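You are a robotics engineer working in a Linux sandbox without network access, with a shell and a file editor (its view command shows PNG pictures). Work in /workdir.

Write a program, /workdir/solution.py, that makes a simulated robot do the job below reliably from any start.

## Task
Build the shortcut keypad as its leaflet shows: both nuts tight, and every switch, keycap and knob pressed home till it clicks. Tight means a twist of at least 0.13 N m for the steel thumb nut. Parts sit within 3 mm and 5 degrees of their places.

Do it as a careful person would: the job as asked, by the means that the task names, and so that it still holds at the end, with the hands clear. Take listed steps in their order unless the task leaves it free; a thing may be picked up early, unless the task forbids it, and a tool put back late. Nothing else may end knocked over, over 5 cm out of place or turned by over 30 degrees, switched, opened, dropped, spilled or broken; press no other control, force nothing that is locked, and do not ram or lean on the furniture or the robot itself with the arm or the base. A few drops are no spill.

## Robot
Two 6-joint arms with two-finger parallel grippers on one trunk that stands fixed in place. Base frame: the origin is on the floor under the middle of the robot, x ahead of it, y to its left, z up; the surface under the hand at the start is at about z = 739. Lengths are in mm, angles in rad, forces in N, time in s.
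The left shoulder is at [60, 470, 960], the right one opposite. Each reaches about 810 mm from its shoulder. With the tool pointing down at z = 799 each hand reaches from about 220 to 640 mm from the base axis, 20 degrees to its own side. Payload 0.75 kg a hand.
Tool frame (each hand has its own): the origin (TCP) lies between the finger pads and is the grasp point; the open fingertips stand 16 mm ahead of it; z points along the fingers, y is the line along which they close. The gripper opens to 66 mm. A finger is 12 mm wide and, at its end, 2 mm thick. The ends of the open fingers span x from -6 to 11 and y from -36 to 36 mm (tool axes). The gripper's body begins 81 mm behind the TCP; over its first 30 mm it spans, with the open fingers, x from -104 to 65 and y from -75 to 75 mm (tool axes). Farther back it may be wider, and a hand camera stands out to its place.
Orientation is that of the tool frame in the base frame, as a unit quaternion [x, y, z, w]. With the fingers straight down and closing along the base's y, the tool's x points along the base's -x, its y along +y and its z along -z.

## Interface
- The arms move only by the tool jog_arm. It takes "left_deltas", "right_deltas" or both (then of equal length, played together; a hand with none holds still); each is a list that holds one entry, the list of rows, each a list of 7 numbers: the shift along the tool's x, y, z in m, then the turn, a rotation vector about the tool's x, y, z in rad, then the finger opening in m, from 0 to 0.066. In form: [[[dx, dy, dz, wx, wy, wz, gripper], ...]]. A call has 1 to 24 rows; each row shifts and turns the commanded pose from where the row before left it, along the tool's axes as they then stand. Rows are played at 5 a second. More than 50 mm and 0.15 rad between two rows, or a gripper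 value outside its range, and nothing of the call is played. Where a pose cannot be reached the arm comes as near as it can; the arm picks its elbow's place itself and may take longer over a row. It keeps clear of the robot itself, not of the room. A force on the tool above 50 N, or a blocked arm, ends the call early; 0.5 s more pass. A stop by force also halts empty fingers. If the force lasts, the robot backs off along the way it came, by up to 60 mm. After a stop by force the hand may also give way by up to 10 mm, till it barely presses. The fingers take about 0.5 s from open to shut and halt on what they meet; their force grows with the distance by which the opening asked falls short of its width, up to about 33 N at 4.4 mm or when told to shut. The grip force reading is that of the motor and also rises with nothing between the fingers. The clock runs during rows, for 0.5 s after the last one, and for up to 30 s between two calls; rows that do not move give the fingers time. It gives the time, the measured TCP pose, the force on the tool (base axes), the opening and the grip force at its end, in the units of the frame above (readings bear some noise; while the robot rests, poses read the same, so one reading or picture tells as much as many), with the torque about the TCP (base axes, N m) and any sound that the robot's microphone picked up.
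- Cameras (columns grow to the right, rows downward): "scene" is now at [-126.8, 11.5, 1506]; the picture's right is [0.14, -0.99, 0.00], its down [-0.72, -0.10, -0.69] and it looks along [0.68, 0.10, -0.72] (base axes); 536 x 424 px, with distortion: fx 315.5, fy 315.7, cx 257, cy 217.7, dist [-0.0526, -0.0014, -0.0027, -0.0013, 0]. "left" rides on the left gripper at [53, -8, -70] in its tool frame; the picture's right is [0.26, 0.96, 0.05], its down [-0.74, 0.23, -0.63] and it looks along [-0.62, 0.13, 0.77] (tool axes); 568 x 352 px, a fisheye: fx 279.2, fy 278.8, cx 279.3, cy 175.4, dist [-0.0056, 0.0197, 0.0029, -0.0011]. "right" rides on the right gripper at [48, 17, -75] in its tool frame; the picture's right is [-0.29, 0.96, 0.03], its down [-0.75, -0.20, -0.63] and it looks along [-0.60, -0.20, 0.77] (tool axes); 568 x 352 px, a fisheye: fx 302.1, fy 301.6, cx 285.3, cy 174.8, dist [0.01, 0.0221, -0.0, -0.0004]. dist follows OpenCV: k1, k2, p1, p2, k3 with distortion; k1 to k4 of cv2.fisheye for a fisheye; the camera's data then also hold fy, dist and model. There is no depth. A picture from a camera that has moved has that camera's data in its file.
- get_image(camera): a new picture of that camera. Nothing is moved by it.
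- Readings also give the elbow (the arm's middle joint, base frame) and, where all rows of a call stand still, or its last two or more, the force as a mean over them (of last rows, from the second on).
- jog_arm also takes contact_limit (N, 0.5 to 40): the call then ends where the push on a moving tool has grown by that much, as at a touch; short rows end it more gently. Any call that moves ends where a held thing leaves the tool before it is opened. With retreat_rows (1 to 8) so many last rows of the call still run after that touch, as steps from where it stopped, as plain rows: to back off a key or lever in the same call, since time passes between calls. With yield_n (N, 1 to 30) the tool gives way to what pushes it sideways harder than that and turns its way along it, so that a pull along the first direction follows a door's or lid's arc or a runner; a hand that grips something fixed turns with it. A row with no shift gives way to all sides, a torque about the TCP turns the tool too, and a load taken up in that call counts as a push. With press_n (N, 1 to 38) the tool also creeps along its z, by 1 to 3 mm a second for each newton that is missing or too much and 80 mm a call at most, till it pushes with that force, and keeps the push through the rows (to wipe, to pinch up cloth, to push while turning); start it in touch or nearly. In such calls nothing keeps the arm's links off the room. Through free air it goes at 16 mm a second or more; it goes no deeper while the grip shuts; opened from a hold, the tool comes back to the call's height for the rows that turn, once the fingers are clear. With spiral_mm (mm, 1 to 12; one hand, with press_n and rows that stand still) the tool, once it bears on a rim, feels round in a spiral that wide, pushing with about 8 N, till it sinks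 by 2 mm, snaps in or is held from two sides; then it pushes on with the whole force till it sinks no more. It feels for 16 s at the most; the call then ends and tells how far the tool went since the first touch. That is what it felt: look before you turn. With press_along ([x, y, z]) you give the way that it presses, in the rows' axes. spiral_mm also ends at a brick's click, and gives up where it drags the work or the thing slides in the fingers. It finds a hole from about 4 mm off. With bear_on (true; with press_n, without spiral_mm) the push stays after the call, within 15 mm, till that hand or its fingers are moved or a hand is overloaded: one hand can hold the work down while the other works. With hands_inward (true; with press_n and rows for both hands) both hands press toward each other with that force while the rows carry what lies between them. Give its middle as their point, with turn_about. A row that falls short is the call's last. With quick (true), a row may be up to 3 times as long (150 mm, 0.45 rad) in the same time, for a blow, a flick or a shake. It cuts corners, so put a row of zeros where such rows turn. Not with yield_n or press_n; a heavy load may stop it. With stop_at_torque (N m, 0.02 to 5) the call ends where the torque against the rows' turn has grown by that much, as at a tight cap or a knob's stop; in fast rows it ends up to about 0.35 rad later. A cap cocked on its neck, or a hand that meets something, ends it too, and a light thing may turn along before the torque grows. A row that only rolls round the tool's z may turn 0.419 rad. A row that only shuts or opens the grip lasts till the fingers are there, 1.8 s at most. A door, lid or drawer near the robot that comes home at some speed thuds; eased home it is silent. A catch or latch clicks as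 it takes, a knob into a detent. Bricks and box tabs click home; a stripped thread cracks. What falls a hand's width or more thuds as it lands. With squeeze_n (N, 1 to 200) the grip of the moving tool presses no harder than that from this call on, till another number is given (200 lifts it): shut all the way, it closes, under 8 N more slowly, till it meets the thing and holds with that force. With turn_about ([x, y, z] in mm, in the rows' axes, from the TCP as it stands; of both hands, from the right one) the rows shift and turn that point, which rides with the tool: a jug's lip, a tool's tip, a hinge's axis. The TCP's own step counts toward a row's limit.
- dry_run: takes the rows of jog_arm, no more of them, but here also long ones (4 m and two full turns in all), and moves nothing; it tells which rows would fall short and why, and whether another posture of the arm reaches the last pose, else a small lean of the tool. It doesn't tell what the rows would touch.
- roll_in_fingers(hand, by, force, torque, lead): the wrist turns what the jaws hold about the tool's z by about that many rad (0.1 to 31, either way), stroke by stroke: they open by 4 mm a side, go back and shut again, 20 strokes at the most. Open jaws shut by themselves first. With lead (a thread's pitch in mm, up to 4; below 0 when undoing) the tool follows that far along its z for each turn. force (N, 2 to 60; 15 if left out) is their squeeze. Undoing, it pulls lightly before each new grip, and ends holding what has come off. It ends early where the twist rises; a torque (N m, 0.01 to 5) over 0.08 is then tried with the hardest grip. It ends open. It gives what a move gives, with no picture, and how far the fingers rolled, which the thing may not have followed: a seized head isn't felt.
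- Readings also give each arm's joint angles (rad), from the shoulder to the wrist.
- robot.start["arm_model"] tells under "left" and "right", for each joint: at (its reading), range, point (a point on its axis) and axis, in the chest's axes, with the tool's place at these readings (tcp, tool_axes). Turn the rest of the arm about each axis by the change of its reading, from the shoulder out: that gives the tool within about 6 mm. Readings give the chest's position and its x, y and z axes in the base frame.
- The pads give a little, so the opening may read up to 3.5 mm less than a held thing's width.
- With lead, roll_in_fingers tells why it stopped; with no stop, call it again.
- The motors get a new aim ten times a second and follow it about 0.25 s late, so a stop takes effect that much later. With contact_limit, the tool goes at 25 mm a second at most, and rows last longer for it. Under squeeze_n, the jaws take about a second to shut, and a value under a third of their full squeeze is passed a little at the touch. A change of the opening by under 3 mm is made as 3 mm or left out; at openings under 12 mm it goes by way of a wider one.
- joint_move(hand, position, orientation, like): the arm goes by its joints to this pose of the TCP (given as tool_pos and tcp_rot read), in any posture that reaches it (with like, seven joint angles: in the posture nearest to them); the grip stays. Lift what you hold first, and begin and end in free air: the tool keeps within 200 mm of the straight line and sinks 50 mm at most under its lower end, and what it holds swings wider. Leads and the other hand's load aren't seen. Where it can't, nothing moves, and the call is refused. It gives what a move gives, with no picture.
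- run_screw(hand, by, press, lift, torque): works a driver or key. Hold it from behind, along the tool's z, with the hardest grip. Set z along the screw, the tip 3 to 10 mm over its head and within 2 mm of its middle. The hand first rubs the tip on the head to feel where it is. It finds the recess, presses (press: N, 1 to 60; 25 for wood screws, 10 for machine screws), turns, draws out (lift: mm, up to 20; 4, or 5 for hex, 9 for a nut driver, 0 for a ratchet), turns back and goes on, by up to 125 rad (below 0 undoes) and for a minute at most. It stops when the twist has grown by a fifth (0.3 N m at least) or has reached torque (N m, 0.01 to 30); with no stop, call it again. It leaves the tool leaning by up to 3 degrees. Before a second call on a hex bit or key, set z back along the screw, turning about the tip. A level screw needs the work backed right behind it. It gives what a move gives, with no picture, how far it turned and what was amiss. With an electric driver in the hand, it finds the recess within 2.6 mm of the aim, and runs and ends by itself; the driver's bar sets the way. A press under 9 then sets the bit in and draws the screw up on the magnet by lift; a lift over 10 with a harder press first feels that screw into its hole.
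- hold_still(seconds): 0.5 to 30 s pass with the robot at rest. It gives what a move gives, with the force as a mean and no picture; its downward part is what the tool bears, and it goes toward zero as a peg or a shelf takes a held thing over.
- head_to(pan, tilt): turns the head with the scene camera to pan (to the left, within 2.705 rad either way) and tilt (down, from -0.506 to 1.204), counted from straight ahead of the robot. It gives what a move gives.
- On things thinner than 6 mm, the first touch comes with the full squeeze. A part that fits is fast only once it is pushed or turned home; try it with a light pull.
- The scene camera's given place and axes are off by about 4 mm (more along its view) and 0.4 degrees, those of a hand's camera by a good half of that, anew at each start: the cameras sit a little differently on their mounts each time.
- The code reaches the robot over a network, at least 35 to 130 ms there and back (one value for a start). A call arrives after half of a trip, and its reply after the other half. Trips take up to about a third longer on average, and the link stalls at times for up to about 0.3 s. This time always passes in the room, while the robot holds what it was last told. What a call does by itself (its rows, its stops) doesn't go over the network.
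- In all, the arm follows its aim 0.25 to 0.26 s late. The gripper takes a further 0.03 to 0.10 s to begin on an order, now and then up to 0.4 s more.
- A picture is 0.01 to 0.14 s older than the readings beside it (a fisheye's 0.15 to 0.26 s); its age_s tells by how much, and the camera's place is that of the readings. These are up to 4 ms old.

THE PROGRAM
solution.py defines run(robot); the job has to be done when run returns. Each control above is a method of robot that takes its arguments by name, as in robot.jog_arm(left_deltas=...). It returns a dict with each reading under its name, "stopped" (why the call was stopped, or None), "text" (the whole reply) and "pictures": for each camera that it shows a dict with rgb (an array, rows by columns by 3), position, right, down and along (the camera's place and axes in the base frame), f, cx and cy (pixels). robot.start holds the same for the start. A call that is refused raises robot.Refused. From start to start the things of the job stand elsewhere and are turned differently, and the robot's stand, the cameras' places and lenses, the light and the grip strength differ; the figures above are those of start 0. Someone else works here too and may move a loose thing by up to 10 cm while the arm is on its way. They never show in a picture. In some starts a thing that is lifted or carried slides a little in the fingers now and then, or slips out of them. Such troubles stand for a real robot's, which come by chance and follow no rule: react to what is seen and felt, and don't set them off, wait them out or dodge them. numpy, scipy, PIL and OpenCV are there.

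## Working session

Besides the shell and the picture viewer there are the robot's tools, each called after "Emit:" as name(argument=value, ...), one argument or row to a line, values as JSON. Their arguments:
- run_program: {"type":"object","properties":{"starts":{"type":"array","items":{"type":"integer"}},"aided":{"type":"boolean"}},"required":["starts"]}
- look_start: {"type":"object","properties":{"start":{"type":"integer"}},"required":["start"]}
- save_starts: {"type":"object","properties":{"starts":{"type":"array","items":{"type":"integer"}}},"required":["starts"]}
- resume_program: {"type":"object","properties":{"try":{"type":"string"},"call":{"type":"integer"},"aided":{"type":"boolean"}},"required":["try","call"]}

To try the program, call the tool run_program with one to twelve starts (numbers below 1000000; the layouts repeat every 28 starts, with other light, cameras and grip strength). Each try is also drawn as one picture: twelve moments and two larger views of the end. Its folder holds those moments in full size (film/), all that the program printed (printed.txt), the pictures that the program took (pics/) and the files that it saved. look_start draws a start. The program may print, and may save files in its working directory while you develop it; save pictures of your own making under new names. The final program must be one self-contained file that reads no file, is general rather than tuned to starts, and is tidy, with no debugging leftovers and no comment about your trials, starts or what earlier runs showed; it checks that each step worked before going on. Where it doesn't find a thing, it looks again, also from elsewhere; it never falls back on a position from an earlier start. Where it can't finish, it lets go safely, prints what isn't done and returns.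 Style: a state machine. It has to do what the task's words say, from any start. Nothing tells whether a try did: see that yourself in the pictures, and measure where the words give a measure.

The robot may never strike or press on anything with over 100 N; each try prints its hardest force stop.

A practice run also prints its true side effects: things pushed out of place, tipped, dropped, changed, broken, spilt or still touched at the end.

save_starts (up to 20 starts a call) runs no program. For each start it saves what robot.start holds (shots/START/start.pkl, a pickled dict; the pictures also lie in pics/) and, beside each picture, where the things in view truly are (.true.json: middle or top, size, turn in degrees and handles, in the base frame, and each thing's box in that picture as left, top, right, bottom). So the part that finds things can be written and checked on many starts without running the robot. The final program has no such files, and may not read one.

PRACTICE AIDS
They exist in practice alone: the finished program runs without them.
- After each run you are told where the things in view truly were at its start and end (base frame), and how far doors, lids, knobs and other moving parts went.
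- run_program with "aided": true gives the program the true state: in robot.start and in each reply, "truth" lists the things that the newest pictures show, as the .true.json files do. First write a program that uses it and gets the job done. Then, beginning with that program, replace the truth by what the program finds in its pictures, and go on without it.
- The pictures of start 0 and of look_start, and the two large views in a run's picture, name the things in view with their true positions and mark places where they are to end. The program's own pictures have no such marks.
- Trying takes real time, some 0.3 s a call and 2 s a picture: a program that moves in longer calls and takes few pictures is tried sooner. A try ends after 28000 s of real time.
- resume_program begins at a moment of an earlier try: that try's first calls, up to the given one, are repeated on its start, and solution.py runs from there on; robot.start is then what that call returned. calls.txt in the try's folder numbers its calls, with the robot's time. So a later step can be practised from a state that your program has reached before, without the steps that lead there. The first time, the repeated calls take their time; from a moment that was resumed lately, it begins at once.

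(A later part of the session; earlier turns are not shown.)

```bash
cd /workdir && cat src/c_shapes.py src/d_parts.py src/f_things.py
```

```text
# ---------------------------------------------------------------- shapes

class Shape:
    """Points along a thing's edges, with the two faces that meet there, and the convex solids that can hide them."""

    def __init__(self, points, tangents, faces, solids=()):
        self.points, self.tangents, self.faces, self.solids = points, tangents, faces, list(solids)

    def moved(self, frame):
        turn, shift = frame[:3, :3].T, frame[:3, 3]
        return Shape(self.points @ turn + shift, self.tangents @ turn, self.faces @ turn,
                     [planes @ np.linalg.inv(frame) for planes in self.solids])

    def at(self, *position):
        return self.moved(pose(position=position))

    def crossings(self, points, eye, margin):
        """For each solid: whether the line from each point to the eye passes through it, and by which face and where it leaves."""
        for planes in self.solids:
            here = points @ planes[:, :3].T + planes[:, 3] - margin
            rise = planes[:, :3] @ eye + planes[:, 3] - margin - here
            crossing = -here / np.where(np.abs(rise) < 1e-9, 1e-9, rise)
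            exits = np.where(rise > -1e-9, crossing, 1)
            share = exits.min(1)
            yield np.where(rise <= -1e-9, crossing, 0).max(1, initial=0) < share, planes[exits.argmin(1), :3], share

    def hides(self, points, eye):
        return sum(hit for hit, _, _ in self.crossings(points, eye, -0.08)) + np.zeros(len(points)) > 0

    def facing(self, eye):
        return np.einsum("nfk,nk->nf", self.faces, unit(eye - self.points))

    def outline_from(self, eye, lowest):
        return self.part((self.facing(eye).prod(1) < 0) & (self.points[:, 2] > lowest))

    def behind(self, other):
        return Shape(self.points, self.tangents, self.faces, self.solids + other.solids)

    def part(self, kept):
        return Shape(self.points[kept], self.tangents[kept], self.faces[kept])

    def seen_from(self, eye):
        """The points and tangents of the outlines and creases that show from there."""
        facing = self.facing(eye)
        crease = np.einsum("nk,nk->n", self.faces[:, 0], self.faces[:, 1])
        shown = (facing.max(1) > 0) & ((facing.min(1) <= 0) | (crease > 0.999) | (crease < 0.75) & (facing.min(1) > 0.15))
        shown[shown] = ~self.hides(self.points[shown], eye)
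        return self.points[shown], self.tangents[shown]


def union(*shapes):
    return Shape(*(np.concatenate([getattr(shape, name) for shape in shapes]) for name in ("points", "tangents", "faces")),
                 [solid for shape in shapes for solid in shape.solids])


def edges(starts, ends, faces, step, solids=()):
    counts = np.maximum(1, np.round(norm(ends - starts) / step)).astype(int)
    edge = np.repeat(np.arange(len(counts)), counts)
    share = np.concatenate([(np.arange(count) + 0.5) / count for count in counts])[:, None]
    return Shape(starts[edge] + share * (ends - starts)[edge], unit(ends - starts)[edge], faces[edge], solids)


def solid(*rings, step=1.2):
    """The convex solid over outlines that are stacked from the bottom up."""
    rings = np.array(rings, float)
    onward = np.roll(rings, -1, 1)
    sides = unit(np.cross(onward[1:] - rings[1:] + onward[:-1] - rings[:-1], rings[1:] - rings[:-1]))
    lid = np.broadcast_to(UP, sides[:1].shape)
    stack = np.concatenate([-lid, sides, lid])
    faces = np.concatenate([np.stack([stack[:-1], stack[1:]], 2), np.stack([np.roll(sides, 1, 1), sides], 2)])
    planes = np.concatenate([sides, -(sides * rings[:-1]).sum(2, keepdims=True)], 2).reshape(-1, 4)
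    planes = np.vstack([planes, [0, 0, -1, rings[0, 0, 2]], [0, 0, 1, -rings[-1, 0, 2]]])
    return edges(np.concatenate([rings, rings[:-1]]).reshape(-1, 3), np.concatenate([onward, rings[1:]]).reshape(-1, 3),
                 faces.reshape(-1, 2, 3), step, [planes])


def mark(ring, step=1.2):
    """The rim of a hole or of a print on a top face."""
    return edges(ring, np.roll(ring, -1, 0), np.broadcast_to(UP, (len(ring), 2, 3)), step)


def oblong(length, width, z, x=0.0, y=0.0):
    return np.array([[1, -1, 0], [1, 1, 0], [-1, 1, 0], [-1, -1, 0]]) * [length / 2, width / 2, 0] + [x, y, z]


def square(width, z, x=0.0, y=0.0):
    return oblong(width, width, z, x, y)


def circle(diameter, z, x=0.0, y=0.0, corners=12):
    angles = np.arange(corners) * 2 * np.pi / corners
    return np.stack([np.cos(angles), np.sin(angles), 0 * angles], 1) * diameter / 2 / np.cos(np.pi / corners) + [x, y, z]


def cylinder(diameter, bottom, top, x=0.0, y=0.0, corners=12, step=2.5):
    return solid(circle(diameter, bottom, x, y, corners), circle(diameter, top, x, y, corners), step=step)


# ---------------------------------------------------------------- the kit, at its nominal size

STUDS = np.array([[x, 12.0] for x in (-100, 100)])
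SHAFTS = np.array([[x, 16.0] for x in (-36, 36)])
KEYS = np.array([[x, -16.0] for x in range(-72, 73, 24)])
POSTS = np.array([[x, y] for x in (-12.0, 12.0, -84.0, 84.0) for y in (-25, 25)])
FEET, BASE_TOP, PLATE_TOP = 0.9, 14.0, 24.6


def base_shape():
    rounding = ((3.5, 0), (1.3, 0.65), (0, 1.75), (0, 12.25), (1.3, 13.35), (3.5, 14))
    return union(solid(*(oblong(235.6 - inset, 67.6 - inset, z) for inset, z in rounding), step=4),
                 mark(oblong(235.6, 67.6, 12.25), 6), mark(oblong(200, 5.2, 34, y=7), 8).moved(pose(rot([np.pi / 2, 0, 0]))),
                 *(union(cylinder(12, 14, 18, *at, step=5), cylinder(3.4, 18, 29.7, *at, 9, 6)) for at in STUDS),
                 *(cylinder(5.9, 14, 18, *at, 9, 5) for at in POSTS))


def circuit_board_shape():
    encoder = union(solid(square(10.8, 1.6), square(10.8, 6.2), step=4), cylinder(8.8, 6.2, 9.3, corners=9, step=4),
                    cylinder(4.8, 9.3, 20.9, corners=9, step=3))
    return union(solid(oblong(224, 58.1, 0.4), oblong(224, 58.1, 1.6), step=4), *(encoder.at(*at, 0) for at in SHAFTS),
                 *(mark(circle(3.7, 1.6, *at, 8), 3) for at in (*KEYS, *STUDS)))


def plate_holes():
    return union(*(mark(square(13.8, 5, *at), 3.5) for at in KEYS), *(mark(square(12.8, 5, *at), 3.5) for at in SHAFTS))


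def plate_shape():
    return union(solid(oblong(224, 58.1, 0), oblong(224, 58.1, 5), step=5), plate_holes(),
                 *(mark(circle(3.7, 5, *at, 8), 3) for at in STUDS))


def switch_shape():
    return union(cylinder(3.2, 0, 3.4, corners=8), solid(square(12.6, 3.4), square(13.7, 4.4), square(13.7, 7.8), step=1.6),
                 solid(square(15.65, 7.8), square(11.9, 14.3)), solid(square(5.6, 14.3), square(5.6, 17.6)),
                 mark(circle(2.4, 17.6, corners=8)))


def keycap_shape():
    return union(solid(square(18, 0), square(17.6, 3), square(15.45, 9.7)), solid(square(6, -0.05), square(6, 1)))


def nut_shape():
    return union(cylinder(14.85, 0, 9.9, corners=32), cylinder(3.9, -0.05, 9.95, corners=16))


def knob_shape():
    return union(solid(circle(17.1, 0, corners=32), circle(16.2, 15, corners=32), step=1.5), cylinder(5.5, -0.05, 1))


class Lie:
    """A way for a part to rest: its pose over the level frame under it, and how it can be held then."""

    def __init__(self, kind, tip):
        self.kind, self.tip, self.stands = kind, tip, tip < 1
        points = kind.shape.points @ rot([0, tip, 0]).T
        low, high = points.min(0), points.max(0)
        self.pose = pose(rot([0, tip, 0]), [-(low[0] + high[0]) / 2, 0, -low[2]]) if tip else pose()
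        self.shape = kind.shape.moved(self.pose)
        on_side = 0 < tip < 3
        self.symmetry = 1 if on_side else kind.symmetry
        if self.stands:
            self.holds = kind.holds + [hold @ pose(rot_z(np.pi)) for hold in kind.holds if on_side]
        else:
            self.holds = turned(inverse(self.pose) @ pose(position=0.3 * (high - low) * UP), 1 + on_side)
        yaws = [0] if self.symmetry == ROUND else np.arange(0, 2 * np.pi / self.symmetry - 0.01, np.pi / 16)
        self.yaw_ranges = np.array_split(yaws, 1 + on_side * (1 + 2 * self.stands))

    def righted(self):
        """The poses in which the part can be put down to get it nearer to upright, each with its cost."""
        rest = [lie for lie in self.kind.lies if lie.tip <= max(0, self.tip - 0.7)][-1]
        tilts = [0] if self.stands or self.kind is SWITCH else spaced(0.4, 0.2)
        return [(2 * abs(tilt), raised(rest.pose @ pose(rot([0, tilt, 0])), 8 * abs(tilt))) for tilt in tilts]


class Kind:
    """A kind of part. Rim and home are its heights over the bench where it first meets its seat, and when it is fitted."""

    def __init__(self, name, shape, width, holds, symmetry, places, rim, home, tips=()):
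        self.name, self.shape, self.width, self.holds, self.symmetry = name, shape, width, holds, symmetry
        self.places, self.rim, self.home = places, rim, home
        self.height = shape.points[:, 2].max()
        self.lies = [Lie(self, tip) for tip in (0, *tips)]


def holds(height, places=((0, 0),), turns=1):
    return [hold for at in places for hold in turned(pose(position=[*at, height]), turns)]


ROUND = 12
CIRCUIT_BOARD = Kind("circuit board", circuit_board_shape(), 10.8, holds(2.9, SHAFTS, 4), 1, [(0, 0)], 29.7, 18.0)
PLATE = Kind("switch plate", plate_shape(), 58.1, holds(-0.5, [(0, 0), (-30, 0), (30, 0)], 2), 1, [(0, 0)], 29.7, 19.6)
NUT = Kind("thumb nut", nut_shape(), 15.0, holds(3.0, [(-2.8, 0)]), ROUND, STUDS, 29.7, PLATE_TOP, [1.57])
SWITCH = Kind("switch", switch_shape(), 15.0, holds(9.3), 4, KEYS, 21.2, 17.1, [0.63, 1.38, 1.8])
KEYCAP = Kind("keycap", keycap_shape(), 18.0, holds(3.0), 4, KEYS, 35.0, 31.1, [1.87, np.pi])
KNOB = Kind("knob", knob_shape(), 16.6, holds(7.0), ROUND, SHAFTS, 38.5, 26.8, [1.6, np.pi])
BOARDS, SMALL_PARTS = (CIRCUIT_BOARD, PLATE), (NUT, SWITCH, KEYCAP, KNOB)


def finger_pair(gap, sections):
    """Two mirrored solids over cross sections (z, x from, x to, y from, y to), y counted from the pad."""
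    return union(*(solid(*(oblong(x1 - x0, y1 - y0, z, (x0 + x1) / 2, side * (gap + y0 + y1) / 2)
                           for z, x0, x1, y0, y1 in sections), step=1.5) for side in (-1, 1)))


FINGERTIP = ((-14, -11.4, 14.8, 2.7, 14.3), (15.7, -1.1, 8.8, 0, 1.6))
FINGER_SHANK = ((-62, -28, 25, 6, 36), (-14, -11.4, 14.8, 2.7, 14.3))
FINGER_ROOT = ((-75, -30, 21, 12, 42), (-46, -20, 21, 12, 40), (-34, -15, 18, 12, 33))


def hand_points(opening):
    """Points on the outside of a hand, in the tool's frame."""
    fingers = [finger_pair(opening, sections).points[::every] for sections, every in ((FINGERTIP, 2), (FINGER_SHANK, 8))]
    body = [oblong(56, 150, -68), oblong(56, 150, -100), oblong(14, 58, -66, 59), oblong(14, 58, -95, 59),
            oblong(24, 44, -100, -92), oblong(24, 44, -140, -92), square(70, -235), oblong(56, 50, -68)]
    return np.vstack(fingers + body)


LEAFLET_SLOPE = 1.07
LEAFLET_HEIGHT = 0.71                  # as the next two, in widths of the leaflet
DRAWING_PLACE, DRAWING_SCALE = np.array([0.3167, 0.105, 0.0]), 0.001247


def leaflet_shape(width):
    """The sheet and its darker pictures, about the middle of its lower edge."""
    slanted = np.array([[-0.146, 0.005, 0], [0.126, -0.054, 0], [0.146, -0.003, 0], [-0.119, 0.054, 0]])
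    outlines = (oblong(1, LEAFLET_HEIGHT, 0, y=LEAFLET_HEIGHT / 2), slanted + [-0.321, 0.515, 0],
                slanted * [1, 1.12, 1] + [-0.002, 0.117, 0], slanted * [0.94, 0.82, 1] + [-0.002, 0.543, 0],
                oblong(235.6, 67.6, 0) * DRAWING_SCALE + DRAWING_PLACE)
    return union(*(mark(outline * width, 8) for outline in outlines))


def drawing_shape():
    """The leaflet's drawing of the keypad from above."""
    return union(mark(oblong(235.6, 67.6, 0), 5), *(mark(square(16.5, 0, *at), 5) for at in KEYS),
                 *(mark(circle(17, 0, *at), 5) for at in SHAFTS))


# ---------------------------------------------------------------- things

class Thing:
    """A rigid thing whose pose is estimated: in the base frame or, while a hand holds it, in that tool's frame."""

    MODEL_ERROR = np.array([0.08, 0.08, 0.2, 0.002, 0.002, 0.001])

    def __init__(self, shape, frame, estimate, doubt, holder=None, of_kit=True):
        self.shape, self.frame, self.estimate, self.holder, self.of_kit = shape, frame, estimate, holder, of_kit
        self.block = estimate.add(self, doubt)
        self.lead = 0.0

    def correct(self, change):
        self.frame = self.frame @ small_pose(change)

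    @property
    def pose(self):
        return self.holder.tool @ self.frame if self.holder else self.frame

    @property
    def scale(self):
        return self.estimate.scale if self.of_kit else 1.0

    def at(self, x, y, z=0.0):
        """The pose of a point of the shape."""
        return self.pose @ pose(position=np.array([x, y, z]) * self.scale)

    def relocate(self, frame, doubt, holder=None):
        self.frame, self.holder = frame, holder
        self.estimate.loosen(self.block, doubt, 0.0)

    def loosen(self, doubt):
        self.estimate.loosen(self.block, doubt)

    def in_camera(self, view):
        """The pose in the camera's frame, in the units of the shape."""
        return resized(inverse(view.arm.mount if self.holder else view.camera) @ self.frame, 1 / self.scale)

    def sensitivity(self, view):
        """How that pose changes with the estimate."""
        arm, estimate, seen = view.arm, self.estimate, self.in_camera(view)
        turn, place = seen[:3, :3].T, seen[:3, 3]
        by_camera = -np.block([[turn / self.scale, turn @ np.cross(place, np.eye(3))], [np.zeros((3, 3)), turn]])
        jacobian = np.zeros((6, len(estimate.covariance)))
        jacobian[:, self.block] = np.diag([1 / self.scale] * 3 + [1] * 3)
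        jacobian[:3, estimate.block[0]] = -turn @ place * self.of_kit
        jacobian[:, arm.block[arm.MOUNT]] = by_camera
        if not self.holder:
            tool, motion = arm.true_forward(view.joints)
            camera = tool @ arm.mount
            motion[:3] += np.cross(motion[3:].T, camera[:3, 3] - tool[:3, 3]).T
            by_joints = by_camera @ np.kron(np.eye(2), camera[:3, :3].T) @ motion
            jacobian[:, arm.block[:18]] = np.hstack([by_joints, by_joints * arm.levers(view.joints), by_joints])
        return jacobian

    def fit(self, view):
        """Looks for the thing as far round its expected place as the doubt about it goes."""
        expected = self.in_camera(view)
        prior, eye = self.estimate.spread(self.sensitivity(view)) + np.diag(self.MODEL_ERROR ** 2), inverse(expected)[:3, 3]
        doubt, distance, extent = np.sqrt(np.diag(prior)), norm(eye), norm(self.shape.points[:, :2]).max()
        prior[:3, :3] += np.outer(eye, eye) * (0.5 * distance / view.lens["f"] / extent) ** 2      # blur alters a thing's size
        cell, starts = max(distance / view.lens["f"], extent / 140), [expected]
        if view.shows(view.pixels(apply(expected, self.shape.points))[None]).mean() > min(0.2, norm(doubt[:3]) / 50):
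            yaws = spaced(min(3 * doubt[5], 0.8), 2.5 * cell / extent)
            sizes = 1 + spaced(min(2 * doubt[2] / distance, 0.15), 4 * cell / extent)
            starts.append(search(view, self.shape, expected, min(2 + 3 * norm(doubt[:3]), 130), cell, yaws, sizes)[1])
        reaches = (9, 6, 4, 3, 2, 2) if doubt[3:5].max() > 0.015 else (4, 3, 2, 2)
        fit = max((Fit(view, self.shape, start, expected, prior, reaches) for start in starts), key=lambda fit: fit.support)
        fit.prior, fit.surprise = prior, np.sqrt(fit.change @ np.linalg.solve(prior, fit.change))
        return fit

    def accept(self, view, fit):
        self.estimate.update(self.sensitivity(view), lambda: pose_vector(inverse(self.in_camera(view)) @ fit.pose),
                             fit.prior, fit.covariance)

    def track(self, view, support=0.45, in_view=0.25):
        """Takes the picture in if it shows the thing plainly, about where it is expected."""
        fit = self.fit(view)
        seen = fit.support > support and fit.in_view > in_view and fit.surprise < 6
        if seen:
            self.accept(view, fit)
        return seen

    def watch(self, view, doubt, **limits):
        """Tracks a thing that may have shifted by about this doubt or, failing that, by several times more."""
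        for factor in (1, 7):
            self.loosen(factor * np.asarray(doubt))
            if self.track(view, **limits):
                return True
        return False

    def turn_round(self):
        self.frame, self.lead = self.frame @ pose(rot_z(np.pi)), -self.lead
        self.estimate.loosen(self.block[[0, 1, 3, 4]], 0.0, -1.0)

    def face_likelier_way(self, view):
        """Adds up, picture by picture, by how much the thing matches better than it would after a half turn."""
        for _ in range(2):
            fit = self.fit(view)
            self.lead += fit.support * fit.in_view
            self.turn_round()
        if self.lead < 0:
            self.turn_round()
```

```bash
cd /workdir && cat src/f_world.py src/g_cell.py; cat dev/full.py dev/mk.sh
```

```text
# ---------------------------------------------------------------- colours and loose parts

class Palette:
    """The keys' colours on the leaflet, from left to right, as one camera sees them."""

    def __init__(self, view, drawing):
        def patch(x, y, half):
            return np.median(view.flatten(drawing @ pose(position=[x, y, 0]), half, 1.3)[0], (0, 1))

        self.paper = patch(0, -48, (70, 4))
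        self.keys = np.array([self.tint(patch(*at, (3, 3))) for at in KEYS])

    def tint(self, colour):
        """What each channel lacks to the strongest one, weighted by how little the light changes that."""
        balanced = colour / self.paper
        return (balanced.max() - balanced) / max(balanced.max(), 0.4) * [2.5, 3.5, 1.8]


class Match:
    """How well a kind of part, lying in one way, fits the pictures of a spot."""

    def __init__(self, views, weights, spot, scale, lie, yaws):
        self.lie = lie
        self.frame, self.fits = follow(views, lie.shape, pose(position=spot + UP), scale, 14, yaws, [4, 4, 3.5, 0.003, 0.003, 0.15])
        self.score = np.average([fit.support for fit in self.fits], weights=weights)
        self.score = self.score * (1.2 if lie.kind is SWITCH else 1) - 0.07 * (lie.tip > 0)

    def unexplained(self, views, weights, spot, scale):
        return np.average([np.log(unexplained(view, self.lie.shape, fit.pose, apply(inverse(view.camera), spot) / scale))
                           for view, fit in zip(views, self.fits)], weights=weights)

    def note_colour(self, views, weights, palettes):
        """Notes how little this looks like the part for each of its kind's places."""
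        kind, distances, brightness = self.lie.kind, [], []
        painted = kind.shape.points[kind.shape.points[:, 2] >= 8 * (kind is SWITCH)]
        inner = apply(self.lie.pose, 0.35 * painted.mean(0) + 0.65 * painted)
        for view, fit in zip(views, self.fits):
            colours, palette = view.colours(view.pixels(apply(fit.pose, inner))[None])[0], palettes[view.arm]
            colour = np.median(colours[np.argsort(colours.sum(1))[:len(colours) // 2]], 0)      # highlights are clipped
            tint = palette.tint(colour)
            distances.append(norm(palette.keys - tint) if kind in (SWITCH, KEYCAP) else [0.6 * norm(tint)] * len(kind.places))
            brightness.append(colour.max())
        off_colour = np.average(distances, 0, weights * np.clip(260 - np.array(brightness), 5, 35))
        darkness = np.clip((85 - np.average(brightness, weights=weights)) / 35, 0, 1)
        self.unlike = 2 * (0.8 - self.score) + off_colour + 0.7 * abs(darkness - (kind is KNOB))


class Sighting:
    """Something that may be a loose part, with its best match of each kind."""

    def __init__(self, views, spot, scale, palettes, any_lie):
        ball = np.vstack([circle(30, 0, corners=6), circle(30, 18, corners=6)]) + spot

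        def worth(view):
            camera = view.camera
            clear = view.shows(view.pixels(apply(inverse(camera), ball))[None]).mean()
            return (clear + 0.01) ** 4 * (camera[2, 3] - spot[2]) / norm(camera[:3, 3] - spot) ** 2

        views = sorted(views, key=worth, reverse=True)[:3]
        weights = [worth(view) ** 2 for view in views]
        matches = [Match(views, weights, spot, scale, lie, yaws)
                   for kind in SMALL_PARTS for lie in kind.lies if any_lie or not lie.tip for yaws in lie.yaw_ranges]
        middle = max(matches, key=lambda match: match.score).frame[:3, 3] + 7 * UP
        left = np.array([match.unexplained(views, weights, middle, scale) for match in matches])
        for match, own in zip(matches, left):
            if match.lie.kind is NUT:       # steel mirrors its surroundings
                match.score -= 0.1 * (own - left.min())
            else:
                match.score -= 0.15 * (own - left.min()) + 0.12 * (own + 2.3)
        self.matches = {match.lie.kind: match for match in sorted(matches, key=lambda match: match.score)}
        for match in self.matches.values():
            match.note_colour(views, weights, palettes)
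        self.best = min(self.matches.values(), key=lambda match: match.unlike.min())
        self.position, self.doubt = self.best.frame[:3, 3], self.best.unlike.min()

    def is_at(self, position):
        return norm((self.position - position)[:2]) < 10

    def unlike(self, step):
        """How little this looks like the part that a step needs."""
        return 1.5 * self.matches[step.kind].unlike[step.number] - 0.5 * self.doubt


# ---------------------------------------------------------------- the room

class Room:
    """What the hands must keep clear of: the leaflet, the robot's body and all that lies on the bench."""

    CELL, MIDDLE, HALF = 1.25, np.array([490.0, 0.0]), np.array([260, 440])

    def __init__(self):
        self.bench = self.leaflet = self.leaflet_width = None
        self.cluttered = np.ones(2 * self.HALF[::-1] + 1, np.float32)
        self.clutter_height = self.known_height = 0 * self.cluttered

    def cells(self, points):
        return np.clip(np.round((points[..., :2] - self.MIDDLE) / self.CELL).astype(np.int32) + self.HALF, 0, 2 * self.HALF)

    def grid(self):
        rows, columns = np.indices(self.cluttered.shape, np.float32)
        return (np.dstack([columns, rows]) - self.HALF) * self.CELL + self.MIDDLE

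    def disc(self, diameter):
        return cv2.getStructuringElement(cv2.MORPH_ELLIPSE, (int(diameter / self.CELL) | 1,) * 2)

    def paint(self, layer, points, value):
        return cv2.fillConvexPoly(layer, cv2.convexHull(self.cells(points).astype(np.int32)), value)

    def map(self, views):
        """Notes where the bench is bare wood, and gives the spots where edges run all ways, as they do on a small part."""
        grid, plane = self.grid(), pose(position=[*self.MIDDLE, self.bench + 9])
        middle = (np.abs(grid - self.MIDDLE) < [150, 250]).all(-1)
        weight, bare, busy = 0.002, 0.0, 0.0

        def laid_flat(view):
            camera = view.camera
            image, clear = view.flatten(inverse(camera) @ plane, self.HALF, self.CELL)
            height = camera[2, 3] - self.bench
            nearness = 200 * height / (height ** 2 + ((grid - camera[:2, 3]) ** 2).sum(-1))
            return image, cv2.erode(clear, np.ones((17, 17))) * nearness ** 5

        for arm in {view.arm for view in views}:
            own = [view for view in views if view.arm is arm]
            wood = np.median(np.vstack([image[middle & (worth > 0.05)][::20] for image, worth in map(laid_flat, own)]), 0)
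            for image, worth in map(laid_flat, own):
                xx, yy, xy = gradient_products(image)
                edgy = np.dstack([xx + yy, xx - yy, 2 * xy]) / (xx + yy + 8.0 ** 2)[..., None]
                around = cv2.GaussianBlur(edgy, (0, 0), 6 / self.CELL)
                ratio = np.log((image + 10) / (wood + 10))
                shade = ratio.mean(-1)
                wooden = (norm(ratio - shade[..., None]) < 0.22) & (shade > -0.7)
                bare = bare + worth * (wooden & (cv2.GaussianBlur(edgy[..., 0], (0, 0), 1.5) < 0.45))
                busy, weight = busy + worth * (around[..., 0] - norm(around[..., 1:])), weight + worth
        self.cluttered = np.clip(1.4 - 2 * bare / weight, 0, 1).astype(np.float32)
        busy = cv2.GaussianBlur(busy / weight, (0, 0), 2)
        return grid[(busy == cv2.dilate(busy, np.ones((13, 13)))) & (busy > 0.24)]

    def discount(self, outlines):
        """Takes known things out of the clutter. Of the rest, what is broad is taken to be tall."""
        for outline in outlines:
            self.paint(self.cluttered, outline, 0)
        self.cluttered = cv2.morphologyEx(self.cluttered, cv2.MORPH_OPEN, self.disc(4))
        broad = cv2.morphologyEx((self.cluttered > 0.5).astype(np.uint8), cv2.MORPH_OPEN, self.disc(40))
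        self.clutter_height = 18 + 32 * cv2.dilate(broad, self.disc(16))

    def set_known(self, outlines):
        self.known_height = 0 * self.cluttered
        for outline in sorted(outlines, key=lambda points: points[:, 2].mean()):
            self.paint(self.known_height, outline, outline[:, 2].mean() - self.bench)

    def intrusion(self, points, margin=10.0):
        """How deep the points go into the margins round the leaflet and the robot's body."""
        x, y, z = apply(inverse(self.leaflet), points).T
        leaflet = np.minimum.reduce([self.leaflet_width / 2 - np.abs(x), LEAFLET_HEIGHT * self.leaflet_width - y, -z])
        body = np.minimum(190 - points[:, 0], 848 - points[:, 2])
        return max(0.0, leaflet.max() + margin, body.max() + min(margin, 10))

    def hindrance(self, tool, hull):
        """The cost of having a hand with this hull at that pose."""
        points = apply(tool, hull)
        cells, height = tuple(self.cells(points).T[::-1]), points[:, 2] - self.bench
        doubtful = (self.cluttered[cells] * np.clip(self.clutter_height[cells] - height, 0, 10)).mean()
        certain = np.clip(self.known_height[cells] - height, 0, self.known_height[cells])
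        too_low = (-1.5 - 0.1 * hull[:, 2] - height).max(initial=0)
        return 0.3 * doubtful + 0.1 * norm(certain) + too_low + (self.intrusion(points) / 10) ** 2

    def free_spots(self, arms, kept_free=None, count=3):
        """Spots on bare wood, far from all else, that these arms reach well."""
        free = ((self.cluttered < 0.4) & (self.known_height == 0)).astype(np.uint8)
        if kept_free is not None:
            self.paint(free, kept_free, 0)
        grid, spots = self.grid(), []
        cost = (30 / np.clip(self.CELL * cv2.distanceTransform(free, cv2.DIST_L2, 3), 1, 55)) ** 3
        cost += np.clip(300 - grid[..., 0], 0, None) / 100      # nearer the robot the bench ends
        for arm in arms:
            distance = norm(grid - arm.chain.shoulder[:2])
            cost += np.clip(np.abs(distance - 450) - 110, 0, None) / 150 + np.abs(grid[..., 0] - 390) / 1500
        for _ in range(count):
            spots.append(np.r_[grid.reshape(-1, 2)[cost.argmin()], self.bench])
            cost[norm(grid - spots[-1][:2]) < 20] = np.inf
        return spots


# ---------------------------------------------------------------- the robot at its bench

class Cell:
    """The robot, what it knows of its workplace, and how it gets about there."""

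    CRUISE = 72.0      # the fingertips' height over the bench on their way
    NUDGE = np.array([0.5, 0.5, 0.0, 0.0, 0.0, 0.005])          # what a touch may do to the keypad
    SLIP = np.array([0.3, 0.3, 0.3, 0.015, 0.015, 0.012])       # and to a thing in the fingers

    def __init__(self, robot):
        self.robot = robot
        self.estimate = Estimate()
        self.arms = [Arm(robot, side, self.estimate) for side in ("left", "right")]
        self.arms[1].partner, self.arms[0].partner = self.arms
        self.room = Room()
        self.keypad = Thing(base_shape(), pose(), self.estimate, np.ones(6))
        self.boards = {kind: Thing(kind.shape, pose(), self.estimate, np.ones(6)) for kind in BOARDS}
        self.part = Thing(None, pose(), self.estimate, np.ones(6))
        self.palettes, self.sightings, self.surveys = {}, [], 0
        self.blocked = []       # poses that a hand could not get down to
        self.misses = []        # places where a hand found nothing to take

    # getting about

    def nearest_arm(self, point):
        return min(self.arms, key=lambda arm: norm(point - arm.chain.shoulder))

    def blocked_near(self, tool):
        return sum(norm(pose_vector(inverse(other) @ tool) / [15, 15, 15, 0.5, 0.5, 0.5]) < 1 for other in self.blocked)

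    def cruising(self, arm, tool):
        return arm.chain.pulled_in(raised(tool, max(0.0, self.room.bench + self.CRUISE - apply(tool, PINCH)[2])))

    def go(self, arm, target, **options):
        """Goes up, across and down, by way of the open middle of the bench where the straight way is too tight."""
        start, end, hull = self.cruising(arm, arm.tool), self.cruising(arm, target), hand_points(WIDE)
        out, back = (arm.chain.pulled_in(shifted(tool, [np.clip(tool[0, 3], 320, 440) - tool[0, 3], 0, 0]))
                     for tool in (start, end))

        def tightness(route):
            return sum(self.room.intrusion(apply(tool, hull), 25) ** 2
                       for leg in zip(route, route[1:]) for tool in arm.chain.between(*leg, 25)[:-1])

        route = min(([start, end], [start, out, end], [start, back, end], [start, out, back, end]), key=tightness)
        arm.move(*route, target, **options)

    def park(self, arm):
        home = pose(hand(0.0), [320, arm.chain.sign * 440, 900])
        if norm(arm.tool[:3, 3] - home[:3, 3]) > 60:
            self.go(arm, home, step=40) if self.room.bench else arm.move(home, step=40)

    def travel(self, arm, target, **options):
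        self.park(arm.partner)
        self.go(arm, target, **options)

    # looking

    def look(self, arm):
        picture = self.robot.get_image(camera=arm.side)["pictures"][arm.side]
        arm.note_picture(picture)
        view = View(picture, arm)
        for sections in (FINGERTIP, FINGER_SHANK, FINGER_ROOT):
            for points in np.split(finger_pair(arm.gap, sections).points, 2):
                view.cover(apply(inverse(arm.mount), points))
        return view

    def view_of(self, point, distance, turn=0.0, lean=-0.1, slant=0.3, arm=None):
        """Looks at a point through the clear part of the picture, with the hand about as turned and leant as asked."""
        options, hull = [], hand_points(WIDE)
        arm = arm or self.nearest_arm(point)
        eye, bearing = arm.mount[:3, 3], heading(point - arm.chain.shoulder)
        for yaw, more, farther in itertools.product(spaced(2.0, 0.4), np.arange(-0.4, 0.9, 0.08), (0.0, 0.4, 0.8)):
            ray = unit(np.array([-np.tan(slant + farther / 2), eye[1] / (eye[2] - PINCH[2]), 1]))
            tool = placed(hand(bearing + turn + yaw, lean + more), eye + distance * (1 + farther) * ray, point)
            strain = arm.chain.strain(tool)
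            if strain < np.inf:
                cost = 0.3 * strain + abs(more) + 0.2 * abs(yaw) + 2 * farther + self.room.intrusion(apply(tool, hull), 25) / 10
                options.append((cost, tool))
        if not options:
            raise Trouble("a place is too far off to look at")
        self.travel(arm, self.cruising(arm, cheapest(options)[1]), opening=WIDE, step=35)
        return self.look(arm)

    def look_from_above(self):
        """Finds the big things with the head's camera, and with their help the errors of the arms."""
        for arm in self.arms:
            self.park(arm)
        self.robot.head_to(pan=0.0, tilt=0.9)
        picture = self.robot.get_image(camera="scene")["pictures"]["scene"]
        for thing, frame in zip((self.boards[CIRCUIT_BOARD], self.keypad, self.boards[PLATE]), find_boards(picture)):
            tilt = 1e-4 if thing is self.keypad else 0.05
            thing.relocate(frame, [12, 10, 10, tilt, tilt, 0.05])
        self.room.bench = BENCH
        self.room.leaflet, self.room.leaflet_width = find_leaflet(picture, BENCH)
        for arm in self.arms:
            self.calibrate(arm)
        self.room.leaflet, self.room.leaflet_width = find_leaflet(picture, self.room.bench)

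    def calibrate(self, arm):
        """Looks at a board and at the base with the wrist bent many ways, which shows the errors of the joints."""
        board = min(self.boards.values(), key=lambda thing: norm(thing.pose[:3, 3] - arm.chain.shoulder))
        poses = ((board, 0, 0, 0), (board, 0.9, 0, 0.4), (board, 2.2, 0.3, 0), (board, 1.2, -0.3, 0), (board, -1.2, 0, -0.4),
                 (board, -2.3, 0.1, 0.3), (self.keypad, -0.7, 0.2, 0), (self.keypad, 0.7, 0.3, 0))
        views = []
        for thing, roll, lean, side in poses:
            point = thing.pose[:3, 3]
            turn = rot_z(heading(point - arm.chain.shoulder)) @ rot([side, -lean, 0]) @ hand(roll)
            tool = self.cruising(arm, placed(turn, [-30, 0, 120], point))
            while self.room.intrusion(apply(tool, hand_points(WIDE)), 35) > 0 and tool[0, 3] > 400:
                tool = shifted(tool, [-10, 0, 0])
            if arm.chain.strain(shifted(tool, -10 * unit(arm.chain.to_wrist(tool)))) < np.inf:
                self.travel(arm, tool, step=35)
                views.append(self.look(arm))
                self.track_big_things(views[-1])
        self.find_fingertips(View({**views[-1].lens, "rgb": np.mean([view.lens["rgb"] for view in views], 0)}, arm))

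    def find_fingertips(self, view):
        """Sees where the fingertips are, in the mean of a hand's pictures: there nothing else has edges."""
        tips = finger_pair(view.arm.gap, FINGERTIP).outline_from(view.arm.mount[:3, 3], FINGERTIP[0][0] + 0.5)
        if not Thing(tips, pose(), self.estimate, [0.15, 0.15, 0.3, 0.002, 0.002, 0.002], view.arm, False).track(view):
            raise Trouble("a camera does not show its fingertips")

    def track_big_things(self, view):
        for thing in sorted((self.keypad, *self.boards.values()), key=lambda thing: norm(thing.in_camera(view)[:3, 3])):
            if norm(thing.in_camera(view)[:3, 3]) < 380:
                if thing.lead < 0.8:
                    thing.face_likelier_way(view)
                thing.track(view)
        self.room.bench = self.keypad.frame[2, 3] - FEET

    def read_leaflet(self, arm):
        """Reads the keys' colours off the leaflet, and finds more nearly where it stands."""
        room = self.room
        for bearing in (0.0, -0.3 * arm.chain.sign, 0.2 * arm.chain.sign):
            guess = room.leaflet @ pose(position=DRAWING_PLACE * room.leaflet_width)
            view = self.view_of(guess[:3, 3], 230, bearing - heading(guess[:3, 3] - arm.chain.shoulder), 0.2, 0.75, arm)
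            _, (fit,) = follow([view], drawing_shape(), guess, DRAWING_SCALE * room.leaflet_width, 80, spaced(0.06, 0.03),
                               [5, 5, 15, 0.03, 0.03, 0.03], sizes=1 + spaced(0.12, 0.03))
            if fit.support > 0.45 and fit.in_view > 0.9:
                self.palettes[arm] = Palette(view, fit.pose)
                return view
        raise Trouble("the leaflet can't be read")

    def survey(self, thorough):
        """Looks the bench over for parts, each time from other places; if thorough, also for tipped ones and on the keypad."""
        room, views, number = self.room, [], self.surveys
        aside, turn = ([0, 0], [25, 50], [-25, -50])[number % 3], (0.0, 0.8, -0.8, 1.6)[number % 4]
        self.surveys += 1
        for row, y in enumerate((-360, -180, 0, 180, 360)):
            for x in (250, 350, 450, 550, 660)[::(-1) ** row]:
                views.append(self.view_of(np.array([x + aside[0], y + aside[1], room.bench]), 240, turn))
                self.track_big_things(views[-1])
            if row % 2 and views[-1].arm not in self.palettes:
                views.append(self.read_leaflet(views[-1].arm))
        if number == 0:
            self.place_leaflet(views)
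        spots = [np.r_[spot, room.bench] for spot in room.map(views)]
        spots = [spot for spot in spots if self.is_open(spot)]
        if thorough and not self.boards:
            spots += [self.keypad.at(x, y, PLATE_TOP)[:3, 3] for x in spaced(96, 24) for y in spaced(20, 20)]
        found = [Sighting(views, spot, self.estimate.scale, self.palettes, thorough) for spot in spots]
        earlier, self.sightings = self.sightings, []
        for sighting in sorted(found, key=lambda sighting: sighting.doubt) + earlier:
            if sighting.doubt < 1.05 and not any(other.is_at(sighting.position) for other in self.sightings):
                self.sightings.append(sighting)

    def place_leaflet(self, views):
        room = self.room
        shape = mark(oblong(room.leaflet_width, 300, 0, y=150), 6)
        shape = shape.part(shape.points[:, 1] < 160)

        def shown(view):
            return view.shows(view.pixels(apply(inverse(view.camera) @ room.leaflet, shape.points))[None]).mean()

        room.leaflet, _ = follow(sorted(views, key=shown)[:-7:-1], shape, room.leaflet, 1.0, 35, spaced(0.02, 0.02),
                                 [10, 10, 10, 0.003, 0.03, 0.02], 4.0)

    def covers(self, thing, spot):
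        return (np.abs(apply(inverse(thing.pose), spot)[:2]) < self.estimate.scale * np.array([112, 28])).all()

    def is_open(self, spot):
        """Whether a loose part can lie there in the open."""
        covered = any(self.covers(thing, spot) for thing in (self.keypad, *self.boards.values()))
        near = norm(spot - self.nearest_arm(spot).chain.shoulder) < 790 and abs(spot[1]) < 520
        return near and not covered and self.room.intrusion(spot[None] + 9 * UP, -10) == 0

    def inspect(self, position):
        """Takes a close look at what lies there, from two sides."""
        views = [self.view_of(position + 8 * UP, 160, turn) for turn in (-0.5, 0.5)]
        spot = np.r_[position[:2], self.room.bench + PLATE_TOP * self.covers(self.keypad, position)]
        sighting = Sighting(views, spot, self.estimate.scale, self.palettes, True)
        self.forget(position)
        self.forget(sighting.position)
        self.sightings.append(sighting)
        return sighting

    def forget(self, position):
        self.sightings = [sighting for sighting in self.sightings if not sighting.is_at(position)]

    def locate(self, thing):
        """Finds the keypad or a board again, which someone may have moved."""
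        loose = np.array([1, 1, 0, 0, 0, 1]) if thing is self.keypad else np.ones(6)
        for turn in (0.0, 0.8, -0.8):
            view = self.view_of(thing.pose[:3, 3], 260, turn)
            if thing.watch(view, self.NUDGE):
                return
            thing.loosen(loose * [35, 35, 8, 0.03, 0.03, 0.25])
            if thing.track(view, 0.5, 0.4):
                thing.watch(self.view_of(thing.pose[:3, 3], 220, turn + 0.7), self.NUDGE)
                return
        raise Trouble("a big part is not to be found")

    def look_at_work(self, arm, held=None, keypad=True):
        """Sees how the held thing sits in the fingers, and where the keypad is."""
        view = self.look(arm)
        if held:
            held.watch(view, self.SLIP, support=0.4, in_view=0.15)
            view.cover(apply(held.in_camera(view), held.shape.points))
        if keypad and not self.keypad.watch(view, self.NUDGE, support=0.4, in_view=0.05):
            raise Trouble("the keypad is not where it was")

    def outline(self, frame, margin, height=0.0):
        return apply(frame, oblong(236 * self.estimate.scale + 2 * margin, 68 * self.estimate.scale + 2 * margin, height))


SKIPPED=[]
def until(j):
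    if j.state is State.CHOOSE and j.step.setbacks>=3 and j.step in j.steps or j.state is State.CHECK and j.step.setbacks>=4:
        if j.step.kind in BOARDS or len(SKIPPED)>=2: return True
        SKIPPED.append(j.step); log('!! SKIP',j.step); j.steps.remove(j.step); j.step=j.steps[0] if j.steps else j.step
        return State.CHOOSE
def run(robot):
    drive(Job(begin(robot)), until)
#!/bin/bash
cd /workdir; cat src/*.py dev/rec.py dev/harness.py "$@" > solution.py; python3 -m py_compile solution.py
```

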